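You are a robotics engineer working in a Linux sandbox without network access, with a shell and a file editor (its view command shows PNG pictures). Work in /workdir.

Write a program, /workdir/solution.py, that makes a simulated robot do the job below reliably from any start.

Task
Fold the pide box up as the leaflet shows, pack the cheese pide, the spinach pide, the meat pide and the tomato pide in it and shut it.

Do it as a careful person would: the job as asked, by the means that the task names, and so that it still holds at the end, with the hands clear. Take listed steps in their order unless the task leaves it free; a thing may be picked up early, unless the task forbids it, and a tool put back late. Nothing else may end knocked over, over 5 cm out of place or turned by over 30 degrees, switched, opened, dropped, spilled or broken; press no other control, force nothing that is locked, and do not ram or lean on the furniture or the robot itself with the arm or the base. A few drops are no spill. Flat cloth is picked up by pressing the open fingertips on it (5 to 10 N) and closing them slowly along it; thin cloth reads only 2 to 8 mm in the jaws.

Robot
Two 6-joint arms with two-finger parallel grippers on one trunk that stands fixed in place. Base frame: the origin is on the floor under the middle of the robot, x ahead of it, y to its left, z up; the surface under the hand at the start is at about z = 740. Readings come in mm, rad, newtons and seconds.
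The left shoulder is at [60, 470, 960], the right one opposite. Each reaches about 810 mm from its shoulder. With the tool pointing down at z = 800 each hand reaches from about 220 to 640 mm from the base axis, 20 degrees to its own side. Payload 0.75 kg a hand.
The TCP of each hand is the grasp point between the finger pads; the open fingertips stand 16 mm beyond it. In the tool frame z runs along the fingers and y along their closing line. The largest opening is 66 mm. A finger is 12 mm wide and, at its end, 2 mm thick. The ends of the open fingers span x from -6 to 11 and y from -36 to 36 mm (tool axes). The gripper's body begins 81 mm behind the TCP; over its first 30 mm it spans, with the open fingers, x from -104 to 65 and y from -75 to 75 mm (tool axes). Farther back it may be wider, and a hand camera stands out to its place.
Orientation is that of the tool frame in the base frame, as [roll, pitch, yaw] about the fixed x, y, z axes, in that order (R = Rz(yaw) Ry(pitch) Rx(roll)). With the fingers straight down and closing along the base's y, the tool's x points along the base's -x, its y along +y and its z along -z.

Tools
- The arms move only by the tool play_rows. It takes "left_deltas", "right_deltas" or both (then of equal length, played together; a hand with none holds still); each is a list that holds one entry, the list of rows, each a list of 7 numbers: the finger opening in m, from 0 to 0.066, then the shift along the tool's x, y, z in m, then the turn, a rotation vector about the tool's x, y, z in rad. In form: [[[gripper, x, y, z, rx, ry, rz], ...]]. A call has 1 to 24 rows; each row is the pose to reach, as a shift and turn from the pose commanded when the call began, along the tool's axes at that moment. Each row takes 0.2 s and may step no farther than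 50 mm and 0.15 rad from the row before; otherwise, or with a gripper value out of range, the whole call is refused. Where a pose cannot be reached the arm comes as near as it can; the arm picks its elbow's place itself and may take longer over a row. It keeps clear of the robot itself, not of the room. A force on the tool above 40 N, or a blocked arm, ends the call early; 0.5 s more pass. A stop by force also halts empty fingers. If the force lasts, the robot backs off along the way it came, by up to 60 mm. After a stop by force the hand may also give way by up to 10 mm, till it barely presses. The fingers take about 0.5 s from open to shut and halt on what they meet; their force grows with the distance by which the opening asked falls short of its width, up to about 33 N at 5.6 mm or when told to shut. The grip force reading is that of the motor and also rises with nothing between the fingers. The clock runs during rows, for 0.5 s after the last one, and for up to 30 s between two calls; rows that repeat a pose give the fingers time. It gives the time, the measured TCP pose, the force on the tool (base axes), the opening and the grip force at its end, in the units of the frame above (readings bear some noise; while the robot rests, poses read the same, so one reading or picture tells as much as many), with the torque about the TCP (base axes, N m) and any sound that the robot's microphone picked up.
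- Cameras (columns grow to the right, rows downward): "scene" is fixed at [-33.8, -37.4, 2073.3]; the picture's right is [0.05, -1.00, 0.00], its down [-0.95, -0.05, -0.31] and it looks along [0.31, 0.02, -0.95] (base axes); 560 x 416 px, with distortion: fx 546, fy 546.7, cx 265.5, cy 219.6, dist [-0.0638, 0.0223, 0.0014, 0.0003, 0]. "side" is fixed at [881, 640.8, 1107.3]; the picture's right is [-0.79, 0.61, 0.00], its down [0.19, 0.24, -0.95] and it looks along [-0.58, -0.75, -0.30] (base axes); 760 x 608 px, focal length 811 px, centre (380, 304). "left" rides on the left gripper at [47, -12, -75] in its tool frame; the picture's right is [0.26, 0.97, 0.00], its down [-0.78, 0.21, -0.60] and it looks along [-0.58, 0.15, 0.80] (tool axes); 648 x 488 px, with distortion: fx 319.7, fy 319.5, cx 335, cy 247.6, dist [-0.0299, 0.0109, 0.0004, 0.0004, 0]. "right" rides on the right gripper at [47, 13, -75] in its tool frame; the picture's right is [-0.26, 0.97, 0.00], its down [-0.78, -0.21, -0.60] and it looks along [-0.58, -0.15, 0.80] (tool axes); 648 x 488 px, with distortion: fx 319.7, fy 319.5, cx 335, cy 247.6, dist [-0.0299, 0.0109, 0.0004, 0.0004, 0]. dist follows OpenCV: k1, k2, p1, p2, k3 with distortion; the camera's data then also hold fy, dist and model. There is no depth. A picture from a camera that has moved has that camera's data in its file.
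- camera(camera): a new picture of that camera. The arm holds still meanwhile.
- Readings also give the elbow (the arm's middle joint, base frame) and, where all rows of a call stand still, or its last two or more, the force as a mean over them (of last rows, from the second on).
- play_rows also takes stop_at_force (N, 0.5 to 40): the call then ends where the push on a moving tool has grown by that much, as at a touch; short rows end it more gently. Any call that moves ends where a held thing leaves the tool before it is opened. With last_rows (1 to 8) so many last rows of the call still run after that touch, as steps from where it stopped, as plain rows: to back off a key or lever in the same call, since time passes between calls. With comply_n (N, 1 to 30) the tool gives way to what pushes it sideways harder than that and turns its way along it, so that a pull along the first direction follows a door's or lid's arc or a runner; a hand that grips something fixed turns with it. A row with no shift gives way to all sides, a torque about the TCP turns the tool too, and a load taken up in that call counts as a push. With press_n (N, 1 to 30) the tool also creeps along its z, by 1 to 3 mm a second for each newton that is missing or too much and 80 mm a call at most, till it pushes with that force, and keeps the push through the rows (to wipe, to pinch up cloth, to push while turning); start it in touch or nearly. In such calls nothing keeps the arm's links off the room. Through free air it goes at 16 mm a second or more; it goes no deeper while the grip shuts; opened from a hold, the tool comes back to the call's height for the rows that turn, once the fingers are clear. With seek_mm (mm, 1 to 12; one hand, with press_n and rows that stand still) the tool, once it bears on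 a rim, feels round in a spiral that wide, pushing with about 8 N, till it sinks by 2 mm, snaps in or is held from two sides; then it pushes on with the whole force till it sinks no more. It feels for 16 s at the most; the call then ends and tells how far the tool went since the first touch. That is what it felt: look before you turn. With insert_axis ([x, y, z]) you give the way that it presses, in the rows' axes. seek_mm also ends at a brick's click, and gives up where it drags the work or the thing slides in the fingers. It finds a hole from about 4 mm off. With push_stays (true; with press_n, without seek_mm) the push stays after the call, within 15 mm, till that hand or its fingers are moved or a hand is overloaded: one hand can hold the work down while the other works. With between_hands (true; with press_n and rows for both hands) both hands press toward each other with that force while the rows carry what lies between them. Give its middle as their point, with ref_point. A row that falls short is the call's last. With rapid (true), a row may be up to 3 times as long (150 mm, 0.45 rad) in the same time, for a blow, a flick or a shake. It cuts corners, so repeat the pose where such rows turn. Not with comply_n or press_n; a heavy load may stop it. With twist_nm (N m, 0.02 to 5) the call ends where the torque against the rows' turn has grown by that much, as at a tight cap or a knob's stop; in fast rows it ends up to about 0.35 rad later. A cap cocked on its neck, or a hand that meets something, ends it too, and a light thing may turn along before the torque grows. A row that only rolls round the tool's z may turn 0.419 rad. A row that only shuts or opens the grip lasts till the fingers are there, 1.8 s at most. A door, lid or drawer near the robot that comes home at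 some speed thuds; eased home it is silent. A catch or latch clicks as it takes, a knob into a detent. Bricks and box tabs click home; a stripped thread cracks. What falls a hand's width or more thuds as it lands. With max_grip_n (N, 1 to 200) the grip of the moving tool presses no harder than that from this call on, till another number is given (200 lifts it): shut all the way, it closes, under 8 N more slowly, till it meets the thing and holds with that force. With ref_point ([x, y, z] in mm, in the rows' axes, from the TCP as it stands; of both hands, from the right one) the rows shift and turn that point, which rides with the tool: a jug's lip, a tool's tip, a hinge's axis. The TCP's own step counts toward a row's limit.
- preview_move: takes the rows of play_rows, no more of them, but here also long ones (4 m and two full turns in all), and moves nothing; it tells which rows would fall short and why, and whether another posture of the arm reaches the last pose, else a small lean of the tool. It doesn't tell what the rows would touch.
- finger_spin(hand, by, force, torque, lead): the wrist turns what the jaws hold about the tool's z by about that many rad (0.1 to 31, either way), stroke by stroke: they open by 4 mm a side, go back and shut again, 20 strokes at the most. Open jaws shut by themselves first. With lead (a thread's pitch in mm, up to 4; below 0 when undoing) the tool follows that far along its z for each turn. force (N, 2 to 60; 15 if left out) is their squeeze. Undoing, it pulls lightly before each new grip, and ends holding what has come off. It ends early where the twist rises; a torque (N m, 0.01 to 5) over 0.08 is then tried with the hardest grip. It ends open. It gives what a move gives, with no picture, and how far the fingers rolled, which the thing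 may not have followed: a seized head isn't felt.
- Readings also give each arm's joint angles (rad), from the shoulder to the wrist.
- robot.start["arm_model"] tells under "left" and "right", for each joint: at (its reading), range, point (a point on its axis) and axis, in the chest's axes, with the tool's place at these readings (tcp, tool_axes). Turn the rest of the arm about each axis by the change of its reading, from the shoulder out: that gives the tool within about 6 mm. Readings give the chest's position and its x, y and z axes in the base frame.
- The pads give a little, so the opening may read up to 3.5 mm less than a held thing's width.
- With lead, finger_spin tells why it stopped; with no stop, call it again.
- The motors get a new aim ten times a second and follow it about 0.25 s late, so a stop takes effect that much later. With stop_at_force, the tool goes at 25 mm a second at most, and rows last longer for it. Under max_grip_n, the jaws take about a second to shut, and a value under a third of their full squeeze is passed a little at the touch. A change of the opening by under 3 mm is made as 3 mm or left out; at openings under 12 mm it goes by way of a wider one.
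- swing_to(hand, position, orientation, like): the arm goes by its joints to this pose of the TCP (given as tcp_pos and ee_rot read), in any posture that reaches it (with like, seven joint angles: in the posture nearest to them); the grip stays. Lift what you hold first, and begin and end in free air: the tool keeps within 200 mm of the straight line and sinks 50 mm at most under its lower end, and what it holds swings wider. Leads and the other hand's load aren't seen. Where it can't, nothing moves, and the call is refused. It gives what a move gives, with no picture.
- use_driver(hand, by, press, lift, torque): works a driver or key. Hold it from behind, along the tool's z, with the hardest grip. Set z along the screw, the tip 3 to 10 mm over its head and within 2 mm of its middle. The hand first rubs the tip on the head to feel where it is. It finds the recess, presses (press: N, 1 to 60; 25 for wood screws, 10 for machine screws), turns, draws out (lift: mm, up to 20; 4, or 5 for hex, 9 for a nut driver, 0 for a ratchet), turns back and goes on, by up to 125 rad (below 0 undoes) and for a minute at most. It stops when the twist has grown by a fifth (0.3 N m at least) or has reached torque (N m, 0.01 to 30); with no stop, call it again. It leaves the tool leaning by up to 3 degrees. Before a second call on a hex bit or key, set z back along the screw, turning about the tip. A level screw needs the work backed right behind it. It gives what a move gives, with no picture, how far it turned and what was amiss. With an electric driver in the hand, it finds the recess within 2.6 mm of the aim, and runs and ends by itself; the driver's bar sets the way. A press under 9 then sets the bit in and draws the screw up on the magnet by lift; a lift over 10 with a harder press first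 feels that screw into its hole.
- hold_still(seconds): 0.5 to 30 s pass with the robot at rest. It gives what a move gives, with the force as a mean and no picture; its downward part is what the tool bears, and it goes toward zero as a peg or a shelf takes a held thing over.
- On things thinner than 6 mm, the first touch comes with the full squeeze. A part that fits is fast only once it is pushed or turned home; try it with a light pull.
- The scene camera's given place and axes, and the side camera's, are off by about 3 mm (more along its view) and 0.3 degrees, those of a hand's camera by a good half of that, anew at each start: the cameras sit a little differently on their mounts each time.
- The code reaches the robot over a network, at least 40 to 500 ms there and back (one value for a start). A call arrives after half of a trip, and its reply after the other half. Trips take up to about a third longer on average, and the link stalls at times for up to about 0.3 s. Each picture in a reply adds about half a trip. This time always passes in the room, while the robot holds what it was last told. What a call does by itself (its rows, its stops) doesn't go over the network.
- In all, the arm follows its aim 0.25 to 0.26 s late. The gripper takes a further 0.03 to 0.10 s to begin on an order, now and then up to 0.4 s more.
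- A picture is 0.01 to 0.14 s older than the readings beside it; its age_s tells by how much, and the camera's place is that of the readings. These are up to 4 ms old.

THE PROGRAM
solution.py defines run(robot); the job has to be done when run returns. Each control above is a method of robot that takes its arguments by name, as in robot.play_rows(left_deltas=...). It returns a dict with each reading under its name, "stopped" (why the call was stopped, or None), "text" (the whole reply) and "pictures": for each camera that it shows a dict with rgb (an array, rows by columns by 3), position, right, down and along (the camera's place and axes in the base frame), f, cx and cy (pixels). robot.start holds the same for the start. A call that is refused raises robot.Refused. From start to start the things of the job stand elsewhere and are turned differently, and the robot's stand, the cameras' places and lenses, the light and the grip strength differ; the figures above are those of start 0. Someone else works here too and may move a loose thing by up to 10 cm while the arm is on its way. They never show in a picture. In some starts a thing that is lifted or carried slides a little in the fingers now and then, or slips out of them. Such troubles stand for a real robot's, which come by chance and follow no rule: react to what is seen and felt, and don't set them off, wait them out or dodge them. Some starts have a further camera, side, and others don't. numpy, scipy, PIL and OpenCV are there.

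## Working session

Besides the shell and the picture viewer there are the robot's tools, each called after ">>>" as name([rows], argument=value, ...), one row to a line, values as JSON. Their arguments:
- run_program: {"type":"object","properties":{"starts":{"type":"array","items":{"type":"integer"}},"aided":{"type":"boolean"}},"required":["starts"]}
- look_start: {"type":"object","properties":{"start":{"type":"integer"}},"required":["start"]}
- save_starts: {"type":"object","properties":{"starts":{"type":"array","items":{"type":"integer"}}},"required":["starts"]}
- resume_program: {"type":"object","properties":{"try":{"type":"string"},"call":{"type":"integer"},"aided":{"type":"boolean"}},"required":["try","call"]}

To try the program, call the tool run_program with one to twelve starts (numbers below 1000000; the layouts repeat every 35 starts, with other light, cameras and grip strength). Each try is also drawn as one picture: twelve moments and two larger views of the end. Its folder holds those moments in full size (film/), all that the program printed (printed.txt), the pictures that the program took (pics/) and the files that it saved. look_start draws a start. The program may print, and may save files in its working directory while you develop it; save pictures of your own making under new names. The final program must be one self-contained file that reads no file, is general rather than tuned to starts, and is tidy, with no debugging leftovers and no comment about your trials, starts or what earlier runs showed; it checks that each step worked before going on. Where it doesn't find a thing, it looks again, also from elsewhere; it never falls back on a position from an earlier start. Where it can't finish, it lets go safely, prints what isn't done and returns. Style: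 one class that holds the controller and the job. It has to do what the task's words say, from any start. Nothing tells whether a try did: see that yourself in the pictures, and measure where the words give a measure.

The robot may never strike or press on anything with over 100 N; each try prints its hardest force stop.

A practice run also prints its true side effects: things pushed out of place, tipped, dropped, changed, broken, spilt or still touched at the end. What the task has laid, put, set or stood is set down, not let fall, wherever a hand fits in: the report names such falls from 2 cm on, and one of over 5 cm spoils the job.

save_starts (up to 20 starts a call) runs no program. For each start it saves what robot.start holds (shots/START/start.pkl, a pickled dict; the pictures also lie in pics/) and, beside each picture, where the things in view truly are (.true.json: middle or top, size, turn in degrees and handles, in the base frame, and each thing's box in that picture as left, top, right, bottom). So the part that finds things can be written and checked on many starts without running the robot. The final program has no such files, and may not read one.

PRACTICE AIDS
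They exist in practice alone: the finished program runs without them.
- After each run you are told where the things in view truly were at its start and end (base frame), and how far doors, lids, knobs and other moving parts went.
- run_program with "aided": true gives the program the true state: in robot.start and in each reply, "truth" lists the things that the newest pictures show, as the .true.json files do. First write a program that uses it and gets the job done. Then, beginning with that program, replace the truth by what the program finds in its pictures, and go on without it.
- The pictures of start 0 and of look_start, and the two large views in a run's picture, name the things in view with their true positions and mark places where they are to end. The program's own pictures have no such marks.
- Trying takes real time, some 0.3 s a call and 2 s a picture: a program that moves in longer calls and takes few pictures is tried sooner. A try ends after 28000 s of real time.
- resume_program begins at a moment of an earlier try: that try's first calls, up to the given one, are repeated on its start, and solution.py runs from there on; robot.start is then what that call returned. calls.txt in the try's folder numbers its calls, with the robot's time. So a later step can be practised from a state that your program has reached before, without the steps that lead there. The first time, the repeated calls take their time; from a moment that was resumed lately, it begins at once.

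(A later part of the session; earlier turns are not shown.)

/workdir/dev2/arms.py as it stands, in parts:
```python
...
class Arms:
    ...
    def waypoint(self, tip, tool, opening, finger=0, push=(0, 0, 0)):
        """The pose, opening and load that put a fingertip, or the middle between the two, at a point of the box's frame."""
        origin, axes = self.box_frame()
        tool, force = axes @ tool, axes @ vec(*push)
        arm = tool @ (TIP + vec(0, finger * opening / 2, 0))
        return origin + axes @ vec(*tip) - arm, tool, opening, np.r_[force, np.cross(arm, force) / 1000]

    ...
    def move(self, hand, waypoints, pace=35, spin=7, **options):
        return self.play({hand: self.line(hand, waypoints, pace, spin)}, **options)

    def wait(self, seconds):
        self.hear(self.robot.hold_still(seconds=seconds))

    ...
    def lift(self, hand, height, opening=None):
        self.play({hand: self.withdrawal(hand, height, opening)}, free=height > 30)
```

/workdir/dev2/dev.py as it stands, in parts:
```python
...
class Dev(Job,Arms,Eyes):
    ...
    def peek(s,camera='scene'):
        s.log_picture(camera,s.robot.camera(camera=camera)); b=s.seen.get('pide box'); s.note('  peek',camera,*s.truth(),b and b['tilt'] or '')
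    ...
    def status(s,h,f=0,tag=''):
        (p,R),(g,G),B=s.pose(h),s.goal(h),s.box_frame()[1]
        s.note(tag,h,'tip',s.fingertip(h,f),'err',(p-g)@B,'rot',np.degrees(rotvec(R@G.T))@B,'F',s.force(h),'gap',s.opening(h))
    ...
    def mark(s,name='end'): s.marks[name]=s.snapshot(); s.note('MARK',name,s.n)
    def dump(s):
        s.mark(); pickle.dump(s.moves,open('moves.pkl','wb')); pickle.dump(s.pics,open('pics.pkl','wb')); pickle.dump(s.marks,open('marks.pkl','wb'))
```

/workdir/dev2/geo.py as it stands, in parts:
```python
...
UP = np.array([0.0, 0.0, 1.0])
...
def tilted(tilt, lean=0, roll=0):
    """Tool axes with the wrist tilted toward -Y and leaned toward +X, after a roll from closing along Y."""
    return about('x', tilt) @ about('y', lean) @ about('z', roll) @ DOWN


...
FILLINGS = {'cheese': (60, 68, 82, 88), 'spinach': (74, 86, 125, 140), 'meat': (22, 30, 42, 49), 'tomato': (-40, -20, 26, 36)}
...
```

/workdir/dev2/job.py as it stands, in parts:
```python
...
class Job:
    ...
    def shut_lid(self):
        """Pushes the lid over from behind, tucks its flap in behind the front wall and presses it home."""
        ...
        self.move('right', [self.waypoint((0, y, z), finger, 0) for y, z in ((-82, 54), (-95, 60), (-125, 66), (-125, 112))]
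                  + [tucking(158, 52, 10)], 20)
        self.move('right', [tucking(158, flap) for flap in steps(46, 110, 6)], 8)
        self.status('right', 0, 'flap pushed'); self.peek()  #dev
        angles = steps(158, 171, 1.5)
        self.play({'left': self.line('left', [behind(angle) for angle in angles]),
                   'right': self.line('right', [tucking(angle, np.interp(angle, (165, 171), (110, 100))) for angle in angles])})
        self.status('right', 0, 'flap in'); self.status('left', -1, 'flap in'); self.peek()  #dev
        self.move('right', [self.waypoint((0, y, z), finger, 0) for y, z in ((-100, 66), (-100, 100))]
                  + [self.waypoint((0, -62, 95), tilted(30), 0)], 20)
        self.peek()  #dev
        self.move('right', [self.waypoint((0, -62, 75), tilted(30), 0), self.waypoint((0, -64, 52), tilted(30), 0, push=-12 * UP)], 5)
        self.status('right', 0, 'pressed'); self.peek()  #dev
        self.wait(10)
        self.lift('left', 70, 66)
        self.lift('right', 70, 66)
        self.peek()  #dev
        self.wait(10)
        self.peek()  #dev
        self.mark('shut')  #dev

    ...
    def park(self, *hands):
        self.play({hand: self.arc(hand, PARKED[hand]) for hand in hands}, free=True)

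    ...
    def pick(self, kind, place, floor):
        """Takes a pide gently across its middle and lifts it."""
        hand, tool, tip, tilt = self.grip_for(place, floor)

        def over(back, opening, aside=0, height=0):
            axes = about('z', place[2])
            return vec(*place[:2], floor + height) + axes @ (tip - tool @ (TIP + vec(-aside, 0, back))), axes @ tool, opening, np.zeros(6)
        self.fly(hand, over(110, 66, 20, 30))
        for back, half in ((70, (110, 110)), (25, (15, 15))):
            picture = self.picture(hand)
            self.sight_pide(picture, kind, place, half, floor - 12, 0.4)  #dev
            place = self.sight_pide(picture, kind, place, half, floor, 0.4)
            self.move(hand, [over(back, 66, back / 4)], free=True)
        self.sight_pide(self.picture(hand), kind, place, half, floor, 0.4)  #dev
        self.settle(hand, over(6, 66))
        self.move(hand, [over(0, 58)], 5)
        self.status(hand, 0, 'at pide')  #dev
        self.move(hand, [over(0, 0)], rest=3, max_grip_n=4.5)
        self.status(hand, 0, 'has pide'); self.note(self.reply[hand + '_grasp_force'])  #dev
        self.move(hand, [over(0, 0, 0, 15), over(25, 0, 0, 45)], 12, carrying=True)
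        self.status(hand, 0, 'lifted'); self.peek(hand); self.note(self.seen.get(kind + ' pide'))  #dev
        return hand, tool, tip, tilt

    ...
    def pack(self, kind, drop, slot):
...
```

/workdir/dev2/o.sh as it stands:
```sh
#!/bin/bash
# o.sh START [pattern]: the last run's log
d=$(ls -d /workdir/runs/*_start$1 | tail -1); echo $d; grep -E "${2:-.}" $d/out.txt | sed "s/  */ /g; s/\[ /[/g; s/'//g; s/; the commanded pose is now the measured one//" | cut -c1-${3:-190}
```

```bash
cd /workdir/dev2; ./o.sh 25 . 220; ls /workdir/runs/055_start25
```

```text
/workdir/runs/055_start25
[260 505s] see scene ok 391/0 box [335.8 -17.4 0.5] err [2.7 6.8 -0.5] BW36 FLAP66 | true FLAP58
[260 505s] pide cheese scene 0.85 floor 752 [561. -212. -1.] in box [223.5 -196.6 -1.5] err [-1. -8. -1.] ([752.0, 774.0], 0)
[260 505s] grip right 20.0 0.0 0.0 534.2031537234933
[262 509s] pide cheese right 0.84 floor 740 [563. -205. -1.] in box [225.6 -189.6 -1.5] err [1. -1. -1.] ([752.0, 774.0], 0)
[262 509s] pide cheese right 0.90 floor 752 [562. -213. -1.] in box [224.5 -197.6 -1.5] err [0. -9. -1.] ([752.0, 774.0], 0)
[264 510s] pide cheese right 0.80 floor 740 [563. -200. 0.] in box [225.6 -184.6 -0.5] err [1. 4. 0.] ([752.0, 774.0], 0)
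[264 510s] pide cheese right 0.89 floor 752 [561. -214. -1.] in box [223.5 -198.6 -1.5] err [-1. -10. -1.] ([752.0, 774.0], 0)
[266 512s] pide cheese right 0.88 floor 752 [561. -214. -1.] in box [223.5 -198.6 -1.5] err [-1. -10. -1.] ([752.0, 774.0], 0)
[267 514s] settle right [0.5 0.4 -0.1]
[268 515s] at pide right tip [224.3 -198. 17. ] err [0.8 0.5 0.8] rot [0.3 -0.1 -0.1] F [-4.5 -0.6 -1.2] gap 58.2
[269 516s] has pide right tip [225.1 -198. 16.9] err [1.5 0.6 0.7] rot [0.2 -0.3 -0. ] F [3.1 1.8 -0.1] gap 40.9
[269 516s] 4.2
[270 519s] lifted right tip [223.3 -207.7 85.1] err [0. -0.6 0.4] rot [0.1 0.1 -0.1] F [-0.9 -1.1 -0.3] gap 36.1
[271 519s] peek right [333. -14.2 2.1] FLAP58 
[271 519s] {name: cheese pide, centre: [562.0, -214.0, 831.0], size: [124.0, 42.0, 22.0], yaw: 90.0, tilt: 0, foot_top_z: [821.0, 842.0]}
[272 523s] over tray right tip [29.6 2.9 71.7] err [-0.4 -1.1 -0.5] rot [-0.2 -0.1 0.1] F [-3.9 -4. -1. ] gap 36.3
[273 523s] true cheese [30.3 4.1 78. ] yaw 0 tilt 0 box [332.9 -14.2 2. ]
[275 527s] set down right tip [29.9 4.4 8.7] err [-0.1 0.4 0.6] rot [0. 0.1 0.2] F [-0.2 0.6 0.2] gap 36.1
[276 527s] true cheese [30.3 5.1 15. ] yaw 0 tilt 0 box [332.9 -14.2 2. ]
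[278 530s] see right BAD 105/30 tip [30.7 -34.9 116.6] moved [-0.3 -0.5 -1.1] box [335.7 -17.3 0.6] err [2.8 -3.2 -1.4] BW37 FLAP66 | true BW38
[278 530s] pide cheese right 0.88 floor 743 [366.8 -12.4 1. ] in box [31. 4.7 0.5] err [3.8 -4.4 -1. ] ([743.0, 765.0], 0)
[279 530s] true cheese [30.3 5.1 14. ] yaw 0 tilt 0 box [332.9 -14.2 2. ]
[282 540s] nudged right tip [49.2 4.6 8.3] err [-0.8 -0.1 0.4] rot [0.1 0.1 0.2] F [-5.6 -7.2 1.4] gap 49.9
[284 542s] true cheese [75.3 5.3 14. ] yaw 2 tilt 0 box [333.9 -13.9 2. ]
[284 542s] MARK packed cheese 284
[286 546s] see scene ok 445/0 box [336. -17.6 0.6] err [2.1 6.3 -0.7] BW36 FLAP65 | true FLAP58
[286 546s] pide spinach scene 0.89 floor 752 [572. -58. -6.] in box [235.6 -42.7 -6.6] err [3. -8. -1.] ([752.0, 773.0], 0)
[286 546s] grip right 34.4 5.200000000000005 3.400000000000003 564.4631916313185
[288 550s] pide spinach right 0.89 floor 740 [575. -48. -6.] in box [238.7 -32.7 -6.6] err [6. 2. -1.] ([752.0, 773.0], 0)
[288 550s] pide spinach right 0.92 floor 752 [571. -61. -6.] in box [234.5 -45.7 -6.6] err [2. -11. -1.] ([752.0, 773.0], 0)
[290 551s] pide spinach right 0.82 floor 740 [578. -39. -4.] in box [241.8 -23.7 -4.6] err [9. 11. 1.] ([752.0, 773.0], 0)
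[290 551s] pide spinach right 0.89 floor 752 [571. -61. -6.] in box [234.5 -45.7 -6.6] err [2. -11. -1.] ([752.0, 773.0], 0)
[292 553s] pide spinach right 0.87 floor 752 [570. -62. -6.] in box [233.5 -46.7 -6.6] err [1. -12. -1.] ([752.0, 773.0], 0)
[293 554s] settle right [-0.2 -0.2 -1.6]
[294 556s] settle right [0.7 0.1 0.6]
[295 557s] at pide right tip [235.2 -45. 18.9] err [0.6 0.7 0.1] rot [-0.1 -0.3 0.1] F [-6.4 -2.7 -0.3] gap 58.2
[296 558s] has pide right tip [235.2 -44.9 19.3] err [0.7 0.8 0.6] rot [0.1 -0.1 0.1] F [0.1 -0.1 0.7] gap 41.4
[296 558s] 4.9
[297 561s] lifted right tip [231.5 -59.9 84.4] err [1. -0.7 0. ] rot [0.1 -0.3 0.2] F [3.8 2. -0.1] gap 36.3
[298 561s] peek right [334. -13.9 2. ] BW38 FLAP58 
[298 561s] {name: spinach pide, centre: [566.0, -66.0, 827.0], size: [124.0, 42.0, 21.0], yaw: 86.0, tilt: 0, foot_top_z: [816.0, 838.0]}
[299 564s] over tray right tip [-8.1 5.1 91.3] err [1.7 1.1 1.1] rot [-0. -0.5 0.1] F [2.6 4.7 -0.8] gap 36.3
[300 564s] true cheese [75.4 5.2 14. ] yaw 2 tilt 0 box [333.9 -13.9 2. ]
[300 564s] true spinach [-8.7 6.2 94. ] yaw 0 tilt 14 box [333.9 -13.9 2. ]
[302 568s] set down right tip [-9.1 3.7 10.7] err [0.9 -0.3 0. ] rot [-0.2 -0.1 0.2] F [-1.3 -1.8 1. ] gap 36.3
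[303 568s] true cheese [75.4 5.2 14. ] yaw 2 tilt 0 box [333.9 -13.9 2. ]
[303 568s] true spinach [-9.7 5.3 14. ] yaw 0 tilt 4 box [333.9 -13.9 2. ]
[305 572s] see right ok 108/19 tip [-19.4 -34.9 119.8] moved [-0.4 -1.6 -1.1] box [335.9 -17.4 0.6] err [2. -3.5 -1.4] BW38 LID-2 FLAP65 | true BW38
[305 572s] pide spinach right 0.88 floor 743 [327.9 -14.4 1. ] in box [-8. 3.1 0.4] err [1.9 -6.4 -1. ] ([743.0, 764.0], 0)
[306 572s] true cheese [75.4 5.2 14. ] yaw 2 tilt 0 box [333.9 -13.9 2. ]
[306 572s] true spinach [-7.7 6.2 13. ] yaw 0 tilt 0 box [333.9 -13.9 2. ]
[309 582s] nudged right tip [-49.8 4. 10.5] err [2.1 0.8 2.6] rot [0.4 -0.3 0.1] F [2.8 6.2 -0.2] gap 49.9
[311 584s] true cheese [75.7 5.1 14. ] yaw 2 tilt 0 box [333.6 -13.9 2.1]
[311 584s] true spinach [-72.3 7.6 13. ] yaw 1 tilt 0 box [333.6 -13.9 2.1]
[311 584s] MARK packed spinach 311
[313 588s] see scene ok 454/0 box [336. -17.5 0.6] err [2.1 6.3 -0.6] BW38 LID-2 FLAP65 | true FLAP58
[313 588s] pide meat scene 0.76 floor 752 [582. 95. -1.] in box [247.2 109.9 -1.6] err [6. -8. 0.] ([752.0, 773.0], 0)
[313 588s] grip left 34.4 5.200000000000005 3.400000000000003 565.5669567207091
[315 592s] pide meat left 0.42 floor 740 [586. 87. 1.] in box [251.1 101.8 0.4] err [10. -16. 2.] ([752.0, 773.0], 0)
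[315 592s] pide meat left 0.46 floor 752 [583. 96. 0.] in box [248.2 110.8 -0.6] err [7. -7. 1.] ([752.0, 773.0], 0)
[317 594s] pide meat left 0.35 floor 740 [588. 86. 2.] in box [253.1 100.8 1.4] err [12. -17. 3.] ([752.0, 773.0], 0)
[317 594s] pide meat left 0.39 floor 752 [582. 98. -1.] in box [247.3 112.9 -1.6] err [6. -5. 0.] ([752.0, 773.0], 0)
[317 594s] MARK end 317
calls.txt
film
film.png
fit_260_scene.jpg
fit_278_right.jpg
fit_286_scene.jpg
fit_305_right.jpg
fit_313_scene.jpg
marks.pkl
moves.pkl
out.txt
pics
pics.pkl
printed.txt
solution.py
```

View /workdir/runs/055_start25/film.png

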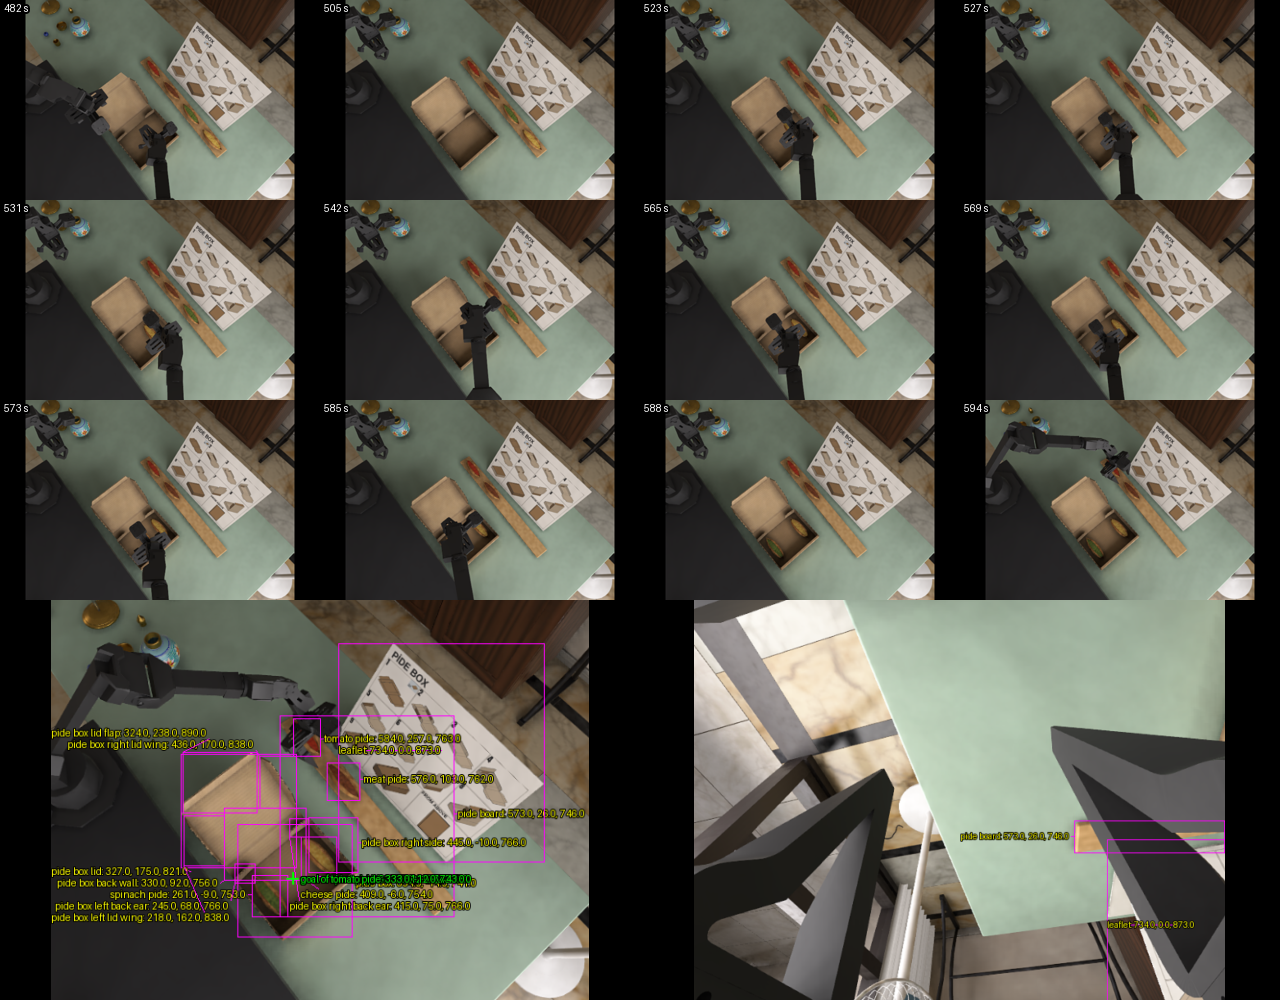

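```bash
cd /workdir/dev2; ls /workdir/runs/055_start25/pics | head -80 | tr '\n' ' '; grep -h "ffe" /workdir/runs/050_start25/out.txt | tail -3 | cut -c1-250; cat > t8.py <<'E'
import sys,pickle; sys.path.insert(0,'/workdir/dev2')
from dev import *
P=pickle.load(open('/workdir/runs/055_start25/pics.pkl','rb'))
ims=[p['picture']['rgb'] for p in P if p['n'] in (315,317,292,305)]
cv2.imwrite('/tmp/v.png',np.vstack([np.hstack(ims[:2]),np.hstack(ims[2:])])[:,:,::-1])
E
python3 t8.py
```

```text
310_right.json 310_right.png 312_scene.json 312_scene.png 314_right.json 314_right.png 316_right.json 316_right.png 318_right.json 318_right.png 323_right.json 323_right.png 325_scene.json 325_scene.png 328_scene.json 328_scene.png 330_right.json 330_right.png 331_scene.json 331_scene.png 336_scene.json 336_scene.png 338_scene.json 338_scene.png 340_right.json 340_right.png 342_right.json 342_right.png 344_right.json 344_right.png 350_right.json 350_right.png 352_scene.json 352_scene.png 355_scene.json 355_scene.png 357_right.json 357_right.png 358_scene.json 358_scene.png 363_scene.json 363_scene.png 365_scene.json 365_scene.png 367_left.json 367_left.png 369_left.json 369_left.png [158 289s]   peek right [350.7 -80.6   5.7] {'FW': 90, 'WT': 82, 'IW': 97, 'ns': 89, 'nfe': 90, 'nbe': -9, 'fs': 89, 'ffe': 90, 'fbe': -8} 
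[160 292s]   see left ok 89/0 tip [-75.9 -88.7 119.8] moved [-3.   1.  -0.3] box [350.4 -80.6   4.3] err [-0.4 -2.1 -1.1] {'FW': 89, 'WT': 89, 'IW': 90, 'ns': 89, 'nfe': 90, 'fs': 90, 'ffe': 90} {'FW': 89, 'WT': 82, 'IW': 97, 'ns': 89, 'nfe': 90, 'nb
[161 292s]   see right ok 77/0 tip [ 32.4 -85.1  93.2] moved [-1.7  0.8 -0.7] box [351.5 -81.4   4.3] err [ 0.6 -2.9 -1.2] {'FW': 88, 'WT': 89, 'IW': 90, 'ns': 89, 'nfe': 90, 'fs': 90, 'ffe': 90} {'FW': 89, 'WT': 82, 'IW': 97, 'ns': 89, 'nfe': 90, 'n
```

View /tmp/v.png

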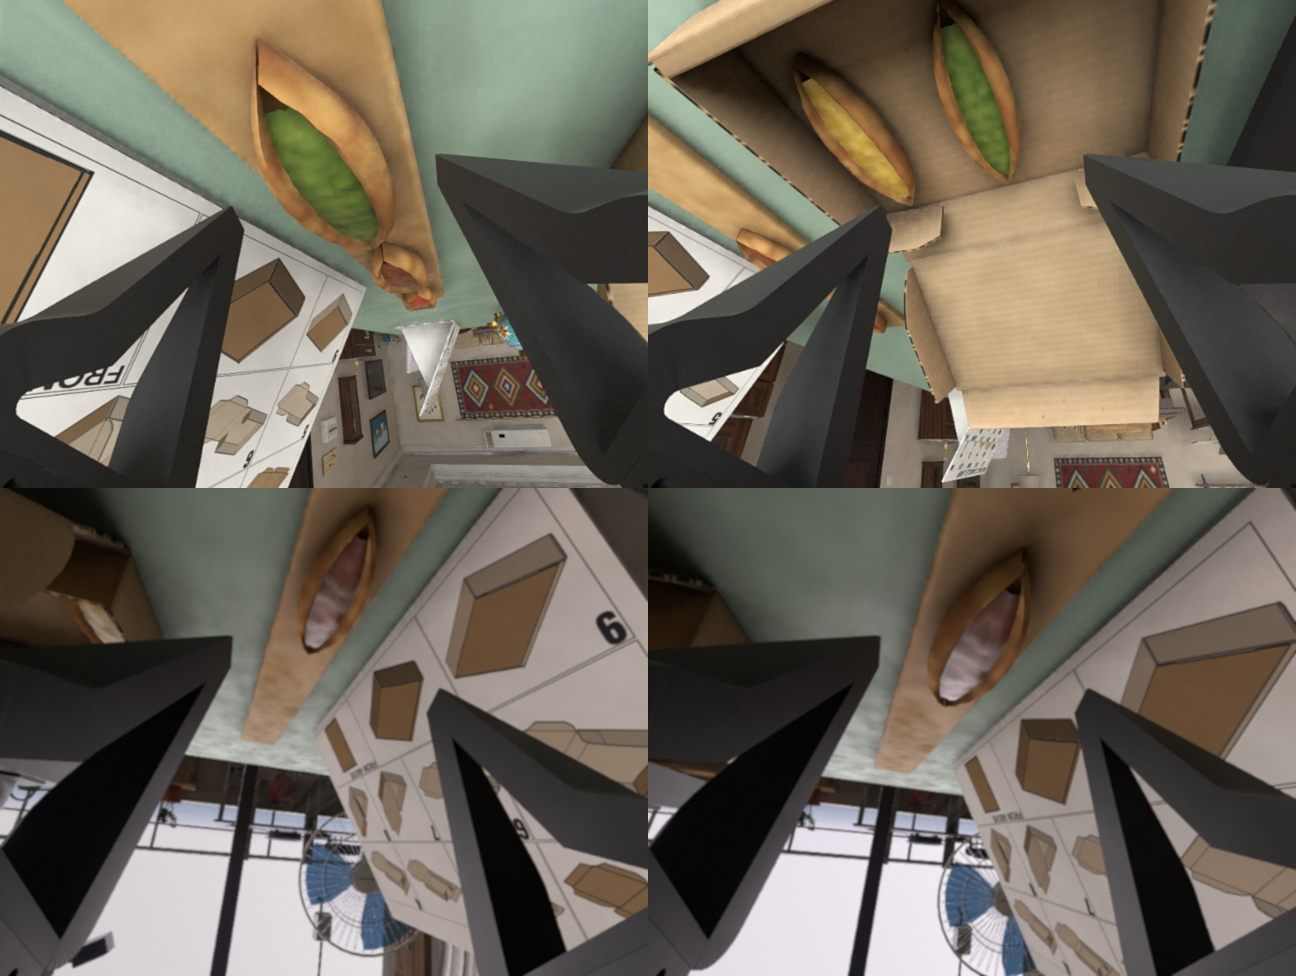

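```bash
cd /workdir/dev2; sed -i 's/floor - 12, 0.4)/floor - 12, 0.28)/; s/half, floor, 0.4)/half, floor, 0.28)/' job.py; cat > ../solution.py <<'E'
import sys; sys.path.insert(0,'/workdir/dev2')
from dev import *
Dev.SKIP='FW WT IW ns nfe fs ffe nbe fbe nw fw'.split()
def run(robot):
    a=Dev(robot,resume=('055_start25','packed spinach'))
    try:
        for kind,drop,slot in list(zip(FILLINGS,(30,-10,-5,-21),(76,-76,33,-21)))[2:]: a.pack(kind,drop,slot)
    finally: a.dump()
E
tail -8 /workdir/runs/055_start25/calls.txt | cut -c1-150
```

```text
310 584.3 s play_rows
311 584.5 s camera
312 587.7 s play_rows
313 588.0 s camera
314 591.9 s play_rows
315 592.2 s camera
316 593.5 s play_rows
317 593.8 s camera
```

>>> resume_program(try="055_start25", call=311, aided=true)

```text
start 25: the program ran to its end; ended at 662 s after 51 calls; force stops 0; side effects: none; picture: runs/056_start25/film.png
truly, at the start (base frame, mm): pide box middle [354.0, -22.0, 741.0], turned 13.0 degrees; cheese pide middle [562.0, -204.0, 763.0], turned 90.0 degrees; pide box inside top [353.0, -21.0, 743.0], turned 13.0 degrees; spinach pide middle [569.0, -50.0, 762.0], turned 85.0 degrees; meat pide middle [576.0, 103.0, 762.0], turned 89.0 degrees; tomato pide middle [584.0, 257.0, 763.0], turned 84.0 degrees; pide box wall top middle [385.0, -157.0, 741.0], turned to -0.0 degrees (shut 90.0, open 0.0); pide box inner wall middle [392.0, -183.0, 741.0], turned to -0.0 degrees (shut 90.0, open 0.0); pide box front wall middle [379.0, -130.0, 741.0], turned to -0.0 degrees (shut 90.0, open 0.0); pide box left front ear middle [248.0, -163.0, 741.0], turned to -0.0 degrees (shut 90.0, open 0.0); pide box right front ear middle [511.0, -101.0, 741.0], turned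 to -0.0 degrees (shut 90.0, open 0.0); pide box left side middle [222.0, -53.0, 741.0], turned to 0.0 degrees (shut 90.0, open 0.0); pide box back wall middle [328.0, 86.0, 741.0], turned to -0.0 degrees (shut 90.0, open 0.0); pide box right side middle [486.0, 9.0, 741.0], turned to 0.0 degrees (shut 90.0, open 0.0); pide box lid middle [304.0, 188.0, 741.0], turned to 0.0 degrees (shut 90.0, open 0.0); pide box right back ear middle [460.0, 116.0, 741.0], turned to 0.0 degrees (shut 90.0, open 0.0)
truly, at the end (base frame, mm): pide box middle [334.0, -14.0, 741.0], turned 2.0 degrees; cheese pide middle [409.0, -6.0, 754.0], turned 94.0 degrees; pide box inside top [334.0, -12.0, 743.0], turned 2.0 degrees; spinach pide middle [261.0, -9.0, 753.0], turned 93.0 degrees; meat pide middle [366.0, -13.0, 753.0], turned 93.0 degrees; tomato pide middle [313.0, -15.0, 754.0], turned 92.0 degrees; pide box left back ear middle [245.0, 68.0, 766.0], turned to 85.2 degrees (shut 90.0, open 0.0); pide box back wall middle [330.0, 92.0, 756.0], turned to 38.1 degrees (shut 90.0, open 0.0); pide box left side middle [222.0, -18.0, 766.0], turned to 88.9 degrees (shut 90.0, open 0.0); pide box lid middle [327.0, 175.0, 821.0], turned to -0.6 degrees (shut 90.0, open 0.0); pide box wall top middle [337.0, -97.0, 790.0], turned to 79.2 degrees (shut 90.0, open 0.0); pide box right back ear middle [416.0, 75.0, 766.0], turned to 84.4 degrees (shut 90.0, open 0.0); pide box left lid wing middle [218.0, 162.0, 837.0], turned to 83.1 degrees (shut 90.0, open 0.0); pide box inner wall middle [337.0, -94.0, 767.0], turned to 99.8 degrees (shut 90.0, open 0.0); pide box front wall middle [337.0, -101.0, 766.0], turned to 89.5 degrees (shut 90.0, open 0.0); pide box right side middle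 [446.0, -10.0, 766.0], turned to 88.8 degrees (shut 90.0, open 0.0)
truly, parts that move: pide box wall top turns from 90 (shut) to 0 (open) degrees: -0 at the start, -0 to 79.2 on the way, 79.2 at the end; pide box inner wall turns from 90 (shut) to 0 (open) degrees: -0 at the start, -0 to 99.8 on the way, 99.8 at the end; pide box front wall turns from 90 (shut) to 0 (open) degrees: -0 at the start, -0 to 89.5 on the way, 89.5 at the end; pide box left front ear turns from 90 (shut) to 0 (open) degrees: -0 at the start, -0 to 89.6 on the way, 89.6 at the end; pide box right front ear turns from 90 (shut) to 0 (open) degrees: -0 at the start, -0 to 89.6 on the way, 89.6 at the end; pide box left side turns from 90 (shut) to 0 (open) degrees: 0 at the start, 0 to 88.9 on the way, 88.9 at the end; pide box back wall turns from 90 (shut) to 0 (open) degrees: -0 at the start, -0 to 38.2 on the way, 38.1 at the end; pide box right side turns from 90 (shut) to 0 (open) degrees: 0 at the start, 0 to 88.9 on the way, 88.8 at the end
```

```bash
cd /workdir/dev2; ./o.sh 25 . 200
```

```text
/workdir/runs/056_start25
[313 588s] see scene ok 437/0 box [336. -17.6 0.6] err [2.1 6.2 -0.6] BW38 LID-2 FLAP65 | true FLAP58
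[313 588s] pide meat scene 0.79 floor 752 [582. 94. -1.] in box [247.2 108.9 -1.6] err [6. -9. 0.] ([752.0, 773.0], 0)
[313 588s] grip left 34.4 5.200000000000005 3.400000000000003 566.0242436645035
[315 592s] pide meat left 0.44 floor 740 [587. 87. 1.] in box [252.1 101.8 0.4] err [11. -16. 2.] ([752.0, 773.0], 0)
[315 592s] pide meat left 0.46 floor 752 [583. 96. -1.] in box [248.2 110.9 -1.6] err [7. -7. 0.] ([752.0, 773.0], 0)
[317 594s] pide meat left 0.34 floor 740 [584. 87. -5.] in box [249.1 101.9 -5.6] err [8. -16. -4.] ([752.0, 773.0], 0)
[317 594s] pide meat left 0.38 floor 752 [582. 98. -1.] in box [247.3 112.9 -1.6] err [6. -5. 0.] ([752.0, 773.0], 0)
[319 595s] pide meat left 0.39 floor 752 [582. 97. 0.] in box [247.3 111.9 -0.6] err [6. -6. 1.] ([752.0, 773.0], 0)
[320 597s] settle left [0.1 0.6 -1.3]
[321 598s] settle left [0.9 -0.2 0.8]
[322 599s] at pide left tip [248.1 113.3 18.5] err [0.8 0.4 -0.2] rot [0.1 -0.1 -0.1] F [-6.1 2.1 -0.1] gap 57.7
[323 601s] has pide left tip [248.4 112.9 18.9] err [1.1 0. 0.1] rot [0.1 -0.1 0. ] F [1.7 -1.3 -1.4] gap 40.9
[323 601s] 2.8
[324 603s] lifted left tip [245.9 127.9 84.3] err [0.7 1. -0.1] rot [-0.1 0. 0.1] F [5.8 -1.6 -0.9] gap 36.1
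[325 603s] peek left [333.5 -13.8 2.1] BW38 FLAP58 
[325 603s] {name: meat pide, centre: [574.0, 118.0, 828.0], size: [124.0, 42.0, 21.0], yaw: 89.0, tilt: 0, foot_top_z: [817.0, 839.0]}
[326 607s] over tray left tip [-3.9 4.3 90.1] err [1.1 0.4 -0.1] rot [-0.1 0.1 0. ] F [3.8 -4.5 -0.4] gap 36.1
[327 607s] true cheese [75.6 5.2 14. ] yaw 2 tilt 0 box [333.6 -13.9 2.1]
[327 607s] true spinach [-72.4 7.6 13. ] yaw 1 tilt 0 box [333.6 -13.9 2.1]
[327 607s] true meat [-4.7 -1.9 92. ] yaw -1 tilt 14 box [333.6 -13.9 2.1]
[329 611s] set down left tip [-4.4 3.2 12.4] err [0.6 -0.8 1.8] rot [-0.1 -0. 0. ] F [-1.4 2.7 1.7] gap 36.3
[330 611s] true cheese [75.6 5.2 14. ] yaw 2 tilt 0 box [333.6 -13.9 2.1]
[330 611s] true spinach [-72.4 7.6 13. ] yaw 1 tilt 0 box [333.6 -13.9 2.1]
[330 611s] true meat [-3.7 -2.9 14. ] yaw -2 tilt 1 box [333.6 -13.9 2.1]
[332 615s] see left ok 148/0 tip [-16.2 42.5 118.3] moved [-0.1 -0.4 -0.9] box [336. -17.7 0.6] err [2.3 -3.7 -1.5] BW38 LID-2 FLAP65 | true BW38
[332 615s] pide meat left 0.56 floor 743 [332. -20.7 -1. ] in box [-4. -3. -1.6] err [2. -3.7 -1. ] ([743.0, 764.0], 0)
[333 615s] true cheese [75.6 5.1 14. ] yaw 2 tilt 0 box [333.7 -14. 2.1]
[333 615s] true spinach [-72.4 7.7 13. ] yaw 1 tilt 0 box [333.7 -14. 2.1]
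[333 615s] true meat [-3.8 -2.9 13. ] yaw -2 tilt 0 box [333.7 -14. 2.1]
[335 622s] lost command right [1.6 -6.6 11.7 -3.8 -10. 5.6]
[337 626s] nudged right tip [5.5 -1.2 8.9] err [-1.4 1.7 1. ] rot [0.2 0.3 0.1] F [-4.1 -5.8 1.9] gap 49.9
[339 628s] true cheese [75.5 5.2 14. ] yaw 2 tilt 0 box [333.8 -13.9 2.1]
[339 628s] true spinach [-72.5 7.6 13. ] yaw 1 tilt 0 box [333.8 -13.9 2.1]
[339 628s] true meat [32.2 -0.3 13. ] yaw 1 tilt 0 box [333.8 -13.9 2.1]
[339 628s] MARK packed meat 339
[341 632s] see scene ok 455/0 box [336.1 -17.7 0.6] err [1.7 10.3 -1.6] BW38 LID-2 FLAP65 | true FLAP58
[341 632s] pide tomato scene 0.70 floor 752 [593. 248. -6.] in box [259.8 262.9 -6.6] err [9. -9. 0.] ([752.0, 773.0], 0)
[341 632s] grip left 20.0 0.0 0.0 561.5002862147813
[343 636s] pide tomato left 0.83 floor 740 [595. 242. -7.] in box [261.7 256.9 -7.6] err [11. -15. -1.] ([752.0, 773.0], 0)
[343 636s] pide tomato left 0.80 floor 752 [595. 248. -6.] in box [261.8 262.9 -6.6] err [11. -9. 0.] ([752.0, 773.0], 0)
[345 638s] pide tomato left 0.71 floor 740 [594. 243. -6.] in box [260.8 257.9 -6.6] err [10. -14. 0.] ([752.0, 773.0], 0)
[345 638s] pide tomato left 0.66 floor 752 [593. 249. -7.] in box [259.8 263.9 -7.6] err [9. -8. -1.] ([752.0, 773.0], 0)
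[347 639s] pide tomato left 0.60 floor 752 [594. 250. -7.] in box [260.8 264.9 -7.6] err [10. -7. -1.] ([752.0, 773.0], 0)
[348 641s] settle left [1.6 -0.3 1.9]
[349 642s] settle left [-0.3 1.2 -2.3]
[351 644s] at pide left tip [260.9 263.1 18.9] err [1. -0.7 2.6] rot [-0.2 -0.4 -0.2] F [-4. -0.2 -0.4] gap 57.7
[352 646s] has pide left tip [260.1 264. 18.2] err [0.2 0.1 2. ] rot [0.1 -0.1 0.1] F [1.7 0.3 1.1] gap 40.7
[352 646s] 4.0
[353 648s] lifted left tip [261.7 273.3 87.7] err [0.6 1. 3. ] rot [-0.2 -0.4 0.4] F [0.1 0.7 -0.8] gap 36.1
[354 648s] peek left [334. -14. 2.2] BW38 FLAP58 
[354 648s] {name: tomato pide, centre: [583.0, 266.0, 833.0], size: [124.0, 42.0, 21.0], yaw: 85.0, tilt: 0, foot_top_z: [822.0, 844.0]}
[355 653s] over tray left tip [-20.4 3.1 74.8] err [0.6 -0.8 2.6] rot [-0.4 -0. 0.2] F [3.7 -5.3 -1.2] gap 36.1
[356 653s] true cheese [75.5 5.2 14. ] yaw 2 tilt 0 box [333.8 -14. 2.1]
[356 653s] true spinach [-72.5 7.6 13. ] yaw 1 tilt 0 box [333.8 -14. 2.1]
[356 653s] true meat [32.2 -0.2 13. ] yaw 1 tilt 0 box [333.8 -14. 2.1]
[356 653s] true tomato [-20.8 0.7 77. ] yaw 0 tilt 1 box [333.8 -14. 2.1]
[358 657s] set down left tip [-21.2 1.8 11.7] err [-0.2 -2.1 3.6] rot [-0.4 0. 0. ] F [-2.1 2.1 1.1] gap 36.1
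[359 657s] true cheese [75.5 5.2 14. ] yaw 2 tilt 0 box [333.8 -14. 2.1]
[359 657s] true spinach [-72.5 7.6 13. ] yaw 1 tilt 0 box [333.8 -14. 2.1]
[359 657s] true meat [32.2 -0.2 13. ] yaw 1 tilt 0 box [333.8 -14. 2.1]
[359 657s] true tomato [-20.8 -0.3 14. ] yaw 0 tilt 0 box [333.8 -14. 2.1]
[361 661s] see left ok 129/1 tip [-20.9 43.3 118.6] moved [-0.1 0.1 -0.9] box [336.1 -17.8 0.6] err [2.2 -3.8 -1.5] BW38 LID-2 FLAP65 | true BW38
[361 661s] pide tomato left 0.93 floor 743 [315.1 -18.8 1. ] in box [-21. -0.8 0.4] err [2.1 -3.8 -1. ] ([743.0, 764.0], 0)
[362 661s] true cheese [75.4 5.2 14. ] yaw 2 tilt 0 box [333.9 -14. 2.1]
[362 661s] true spinach [-72.6 7.7 13. ] yaw 1 tilt 0 box [333.9 -14. 2.1]
[362 661s] true meat [32.1 -0.2 13. ] yaw 1 tilt 0 box [333.9 -14. 2.1]
[362 661s] true tomato [-20.9 -0.3 14. ] yaw 0 tilt 0 box [333.9 -14. 2.1]
[362 661s] MARK packed tomato 362
[362 661s] MARK end 362
```

```bash
cd /workdir/dev2; python3 - <<'E'
s=open('job.py').read()
a=s.index("        self.move('right', [self.waypoint((0, y, z), finger, 0) for y, z in ((-100, 66), (-100, 100))]")
b=s.index("        self.mark('shut')")
s=s[:a]+'''        self.mark('flap in')  #dev
        self.move('right', [self.waypoint((0, y, z), finger, 0) for y, z in ((-100, 66), (-100, 100))], 20)
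        self.lift('left', 60, 66)
        self.peek()  #dev
        self.park('left')
        self.press_shut()

    def press_shut(self):
        """Presses the lid down till it is flush with the front wall, on which the other finger comes to bear."""
        def spanning(height, force=0):
            return self.waypoint((0, -81, height), tilted(8), 20, -1, -force * UP)
        self.move('right', [spanning(100)], 20, free=True)
        self.peek()  #dev
        self.move('right', [spanning(78), spanning(56, 4), spanning(52, 28)], 5)
        self.status('right', -1, 'pressed'); self.peek()  #dev
        self.wait(10)
        self.status('right', -1, 'pressed'); self.peek()  #dev
        self.lift('right', 70, 66)
        self.peek('right')  #dev
        self.wait(20)
        self.peek('right'); self.peek()  #dev
'''+s[b:]
open('job.py','w').write(s)
E
cat > ../solution.py <<'E'
import sys; sys.path.insert(0,'/workdir/dev2')
from dev import *
Dev.SKIP='ns nfe fs ffe'.split()
def run(robot):
    a=Dev(robot,resume=('056_start25','packed tomato'))
    try:
        a.park('left'); a.shut_lid()
    finally: a.dump()
E
python3 dry.py
```

```text
[372 686s] MARK lid down 372
[375 695s] MARK flap in 375
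[383 711s] MARK shut 383
time 710.6 calls 383
```

>>> resume_program(try="056_start25", call=362, aided=true)

```text
start 25: the program ran to its end; ended at 747 s after 34 calls; force stops 0; side effects: none; picture: runs/057_start25/film.png
truly, at the start (base frame, mm): pide box middle [354.0, -22.0, 741.0], turned 13.0 degrees; cheese pide middle [562.0, -204.0, 763.0], turned 90.0 degrees; pide box inside top [353.0, -21.0, 743.0], turned 13.0 degrees; spinach pide middle [569.0, -50.0, 762.0], turned 85.0 degrees; meat pide middle [576.0, 103.0, 762.0], turned 89.0 degrees; tomato pide middle [584.0, 257.0, 763.0], turned 84.0 degrees; pide box wall top middle [385.0, -157.0, 741.0], turned to -0.0 degrees (shut 90.0, open 0.0); pide box inner wall middle [392.0, -183.0, 741.0], turned to -0.0 degrees (shut 90.0, open 0.0); pide box front wall middle [379.0, -130.0, 741.0], turned to -0.0 degrees (shut 90.0, open 0.0); pide box left front ear middle [248.0, -163.0, 741.0], turned to -0.0 degrees (shut 90.0, open 0.0); pide box right front ear middle [511.0, -101.0, 741.0], turned to -0.0 degrees (shut 90.0, open 0.0); pide box left side middle [222.0, -53.0, 741.0], turned to 0.0 degrees (shut 90.0, open 0.0); pide box back wall middle [328.0, 86.0, 741.0], turned to -0.0 degrees (shut 90.0, open 0.0); pide box right side middle [486.0, 9.0, 741.0], turned to 0.0 degrees (shut 90.0, open 0.0); pide box lid middle [304.0, 188.0, 741.0], turned to 0.0 degrees (shut 90.0, open 0.0); pide box right back ear middle [460.0, 116.0, 741.0], turned to 0.0 degrees (shut 90.0, open 0.0)
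truly, at the end (base frame, mm): pide box middle [336.0, -34.0, 741.0], turned 2.0 degrees; cheese pide middle [411.0, -24.0, 754.0], turned 93.0 degrees; pide box inside top [336.0, -32.0, 743.0], turned 2.0 degrees; spinach pide middle [263.0, -26.0, 753.0], turned 92.0 degrees; meat pide middle [368.0, -30.0, 753.0], turned 92.0 degrees; tomato pide middle [315.0, -33.0, 754.0], turned 92.0 degrees; pide box wall top middle [338.0, -118.0, 790.0], turned to 79.1 degrees (shut 90.0, open 0.0); pide box inner wall middle [338.0, -114.0, 767.0], turned to 99.9 degrees (shut 90.0, open 0.0); pide box front wall middle [339.0, -121.0, 766.0], turned to 89.5 degrees (shut 90.0, open 0.0); pide box left front ear middle [256.0, -120.0, 766.0], turned to 89.6 degrees (shut 90.0, open 0.0); pide box right side middle [448.0, -30.0, 766.0], turned to 88.8 degrees (shut 90.0, open 0.0); pide box left side middle [224.0, -38.0, 766.0], turned to 88.8 degrees (shut 90.0, open 0.0); pide box lid flap middle [333.0, 66.0, 949.0], turned to 65.8 degrees (shut 90.0, open 0.0); pide box lid middle [332.0, 84.0, 859.0], turned to 41.5 degrees (shut 90.0, open 0.0); pide box right lid wing middle [442.0, 69.0, 862.0], turned to 83.2 degrees (shut 90.0, open 0.0); pide box left lid wing middle [223.0, 62.0, 862.0], turned to 83.2 degrees (shut 90.0, open 0.0)
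truly, parts that move: pide box wall top turns from 90 (shut) to 0 (open) degrees: -0 at the start, -0 to 79.2 on the way, 79.1 at the end; pide box inner wall turns from 90 (shut) to 0 (open) degrees: -0 at the start, -0 to 99.9 on the way, 99.9 at the end; pide box front wall turns from 90 (shut) to 0 (open) degrees: -0 at the start, -0 to 90.6 on the way, 89.5 at the end; pide box left front ear turns from 90 (shut) to 0 (open) degrees: -0 at the start, -0 to 90.1 on the way, 89.6 at the end; pide box right front ear turns from 90 (shut) to 0 (open) degrees: -0 at the start, -0 to -0 on the way, -0 at the end; pide box left side turns from 90 (shut) to 0 (open) degrees: 0 at the start, 0 to 88.9 on the way, 88.8 at the end; pide box back wall turns from 90 (shut) to 0 (open) degrees: -0 at the start, -0 to 90.5 on the way, 49.4 at the end; pide box right side turns from 90 (shut) to 0 (open) degrees: 0 at the start, 0 to 88.9 on the way, 88.8 at the end
```

```bash
cd /workdir/dev2; ./o.sh 25 . 200
```

```text
/workdir/runs/057_start25
[366 671s] on wall right tip [-1.6 -82.3 51.5] err [-1.6 -0.3 -0.5] rot [0. -0.2 0.2] F [-3.7 -4.7 16.3] gap 0.0
[369 681s] lid 98 left tip [-1.8 78.7 119.6] err [-1.8 -1.5 0.6] rot [-0.2 0.3 -0.1] F [-0.6 -0.5 -0.3] gap 59.8
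[370 681s] peek scene [333.9 -13.3 2.1] FW91 WT79 IW100 BW90 LID8 nbe90 nw83 fbe90 fw83 
[371 684s] lid 125 left tip [-0.3 57.2 94.2] err [-0.5 -2.9 2.8] rot [-0.5 0.1 0.3] F [-0.9 1.6 2.6] gap 60.3
[372 684s] peek scene [334.3 -13.2 2.2] FW91 WT79 IW100 BW90 LID35 nbe90 nw83 fbe90 fw83 
[373 686s] lid 142 left tip [-0.4 47.3 83.3] err [-0.6 -3.1 2.7] rot [-0.6 0.2 0.3] F [-1.5 2.5 4.1] gap 57.5
[374 686s] peek scene [334.2 -12.9 2.3] FW91 WT79 IW100 BW90 LID50 FLAP57 nbe90 fbe90 fw86 
[375 688s] lid 158 left tip [-0.6 41.6 70.1] err [-0.7 -1.7 1. ] rot [-0.2 0.3 0.1] F [-3.3 7.7 6.2] gap 53.6
[376 688s] peek scene [334.3 -13.1 2.3] FW91 WT79 IW100 BW90 LID66 FLAP57 nbe91 fbe91 fw87 
[376 688s] MARK lid down 376
[378 695s] flap pushed right tip [1.7 -64.2 86.9] err [1.6 1.7 0.3] rot [-0.1 -0.1 -0.4] F [-0.2 -2.9 -1. ] gap 0.0
[379 695s] peek scene [335.1 -14.6 2. ] FW90 WT79 IW100 BW90 LID67 FLAP120 nbe90 fbe90 fw87 
[380 698s] flap in right tip [0.6 -70.6 53.7] err [0.6 3.9 2.7] rot [0.4 -0.2 0.1] F [0.3 -1.4 -0.6] gap 0.0
[380 698s] flap in left tip [0.9 39.2 62. ] err [0.8 -1.8 3.8] rot [-0.4 -0.1 0.2] F [-0.1 1.9 7.3] gap 53.4
[381 698s] peek scene [335.1 -16.5 2. ] FW90 WT79 IW100 BW90 LID75 FLAP113 nbe90 fbe90 fw87 
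[381 698s] MARK flap in 381
[384 702s] peek scene [336.1 -26.4 2. ] FW90 WT79 IW100 BW73 LID55 FLAP66 nw83 fbe88 fw83 
[387 707s] peek scene [336.1 -26.2 1.8] FW90 WT79 IW100 BW49 LID43 FLAP66 fw83 
[388 711s] pressed right tip [-3.5 -85.8 40.3] err [-3.3 -4.9 -12. ] rot [-1.2 0.8 0.2] F [2.7 5.2 13.5] gap 19.1
[389 711s] peek scene [336.1 -26.4 1.7] FW90 WT79 IW100 BW49 LID43 nbe86 fbe86 
[390 722s] pressed right tip [-3.9 -86. 39.5] err [-3.7 -5.2 -12.8] rot [-1.2 0.8 0.2] F [2.7 5.2 15.5] gap 18.9
[391 722s] peek scene [336. -26.8 1.8] FW90 WT79 IW100 BW49 LID42 nbe86 fbe86 
[393 725s] peek right [336.6 -55.9 0.5] FW90 WT79 IW100 LID42 FLAP66 nw83 fw83 
[395 746s] peek right [336.6 -55.9 0.5] FW90 WT79 IW100 LID42 FLAP66 nw83 fw83 
[396 746s] peek scene [336.6 -55.9 0.5] FW90 WT79 IW100 LID42 FLAP66 nw83 fw83 
[396 746s] MARK shut 396
[396 746s] MARK end 396
```

```bash
cd /workdir/dev2; python3 - <<'E'
s=open('job.py').read()
s=s.replace('''        self.lift('left', 60, 66)
        self.peek()  #dev
        self.park('left')
        self.press_shut()
''','''        self.press_shut()
''').replace('''        self.wait(10)
        self.status('right', -1, 'pressed'); self.peek()  #dev
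        self.lift('right', 70, 66)''','''        self.lift('left', 60, 66)
        self.wait(8)
        self.status('right', -1, 'pressed'); self.peek()  #dev
        self.lift('right', 70, 66)''')
open('job.py','w').write(s)
E
cat > ../solution.py <<'E'
import sys; sys.path.insert(0,'/workdir/dev2')
from dev import *
Dev.SKIP='ns nfe fs ffe'.split()
def run(robot):
    a=Dev(robot,resume=('057_start25','flap in'))
    try:
        a.move('right', [a.waypoint((0, y, z), tilted(55), 0) for y, z in ((-100, 66), (-100, 100))], 20); a.press_shut()
    finally: a.dump()
E
python3 dry.py
```

```text
[388 710s] MARK shut 388
time 710.0 calls 388
```

>>> resume_program(try="057_start25", call=381, aided=true)

```text
start 25: the program ran to its end; ended at 743 s after 13 calls; force stops 0; side effects: none; picture: runs/058_start25/film.png
truly, at the start (base frame, mm): pide box middle [354.0, -22.0, 741.0], turned 13.0 degrees; cheese pide middle [562.0, -204.0, 763.0], turned 90.0 degrees; pide box inside top [353.0, -21.0, 743.0], turned 13.0 degrees; spinach pide middle [569.0, -50.0, 762.0], turned 85.0 degrees; meat pide middle [576.0, 103.0, 762.0], turned 89.0 degrees; tomato pide middle [584.0, 257.0, 763.0], turned 84.0 degrees; pide box wall top middle [385.0, -157.0, 741.0], turned to -0.0 degrees (shut 90.0, open 0.0); pide box inner wall middle [392.0, -183.0, 741.0], turned to -0.0 degrees (shut 90.0, open 0.0); pide box front wall middle [379.0, -130.0, 741.0], turned to -0.0 degrees (shut 90.0, open 0.0); pide box left front ear middle [248.0, -163.0, 741.0], turned to -0.0 degrees (shut 90.0, open 0.0); pide box right front ear middle [511.0, -101.0, 741.0], turned to -0.0 degrees (shut 90.0, open 0.0); pide box left side middle [222.0,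 -53.0, 741.0], turned to 0.0 degrees (shut 90.0, open 0.0); pide box back wall middle [328.0, 86.0, 741.0], turned to -0.0 degrees (shut 90.0, open 0.0); pide box right side middle [486.0, 9.0, 741.0], turned to 0.0 degrees (shut 90.0, open 0.0); pide box lid middle [304.0, 188.0, 741.0], turned to 0.0 degrees (shut 90.0, open 0.0); pide box right back ear middle [460.0, 116.0, 741.0], turned to 0.0 degrees (shut 90.0, open 0.0)
truly, at the end (base frame, mm): pide box middle [335.0, -30.0, 741.0], turned 2.0 degrees; cheese pide middle [411.0, -21.0, 754.0], turned 93.0 degrees; pide box inside top [335.0, -29.0, 743.0], turned 2.0 degrees; spinach pide middle [263.0, -23.0, 753.0], turned 92.0 degrees; meat pide middle [367.0, -29.0, 753.0], turned 92.0 degrees; tomato pide middle [314.0, -30.0, 754.0], turned 92.0 degrees; pide box wall top middle [338.0, -114.0, 790.0], turned to 86.6 degrees (shut 90.0, open 0.0); pide box back wall middle [333.0, 57.0, 766.0], turned to 88.3 degrees (shut 90.0, open 0.0); pide box lid middle [335.0, -24.0, 790.0], turned to 91.1 degrees (shut 90.0, open 0.0); pide box lid flap middle [337.0, -106.0, 771.0], turned to 88.6 degrees (shut 90.0, open 0.0); pide box inner wall middle [337.0, -110.0, 766.0], turned to 92.5 degrees (shut 90.0, open 0.0); pide box front wall middle [338.0, -117.0, 766.0], turned to 89.4 degrees (shut 90.0, open 0.0); pide box right back ear middle [418.0, 56.0, 766.0], turned to 89.5 degrees (shut 90.0, open 0.0); pide box left back ear middle [248.0, 51.0, 766.0], turned to 89.5 degrees (shut 90.0, open 0.0); pide box left front ear middle [255.0, -116.0, 766.0], turned to 89.6 degrees (shut 90.0, open 0.0); pide box right lid wing middle [443.0, -24.0, 772.0], turned to 87.6 degrees (shut 90.0, open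 0.0)
truly, parts that move: pide box wall top turns from 90 (shut) to 0 (open) degrees: -0 at the start, -0 to 88 on the way, 86.6 at the end; pide box inner wall turns from 90 (shut) to 0 (open) degrees: -0 at the start, -0 to 99.9 on the way, 92.5 at the end; pide box front wall turns from 90 (shut) to 0 (open) degrees: -0 at the start, -0 to 90.6 on the way, 89.4 at the end; pide box left front ear turns from 90 (shut) to 0 (open) degrees: -0 at the start, -0 to 90.1 on the way, 89.6 at the end; pide box right front ear turns from 90 (shut) to 0 (open) degrees: -0 at the start, -0 to -0 on the way, -0 at the end; pide box left side turns from 90 (shut) to 0 (open) degrees: 0 at the start, 0 to 88.9 on the way, 88.9 at the end; pide box back wall turns from 90 (shut) to 0 (open) degrees: -0 at the start, -0 to 90.5 on the way, 88.3 at the end; pide box right side turns from 90 (shut) to 0 (open) degrees: 0 at the start, 0 to 88.8 on the way, 88.8 at the end
```

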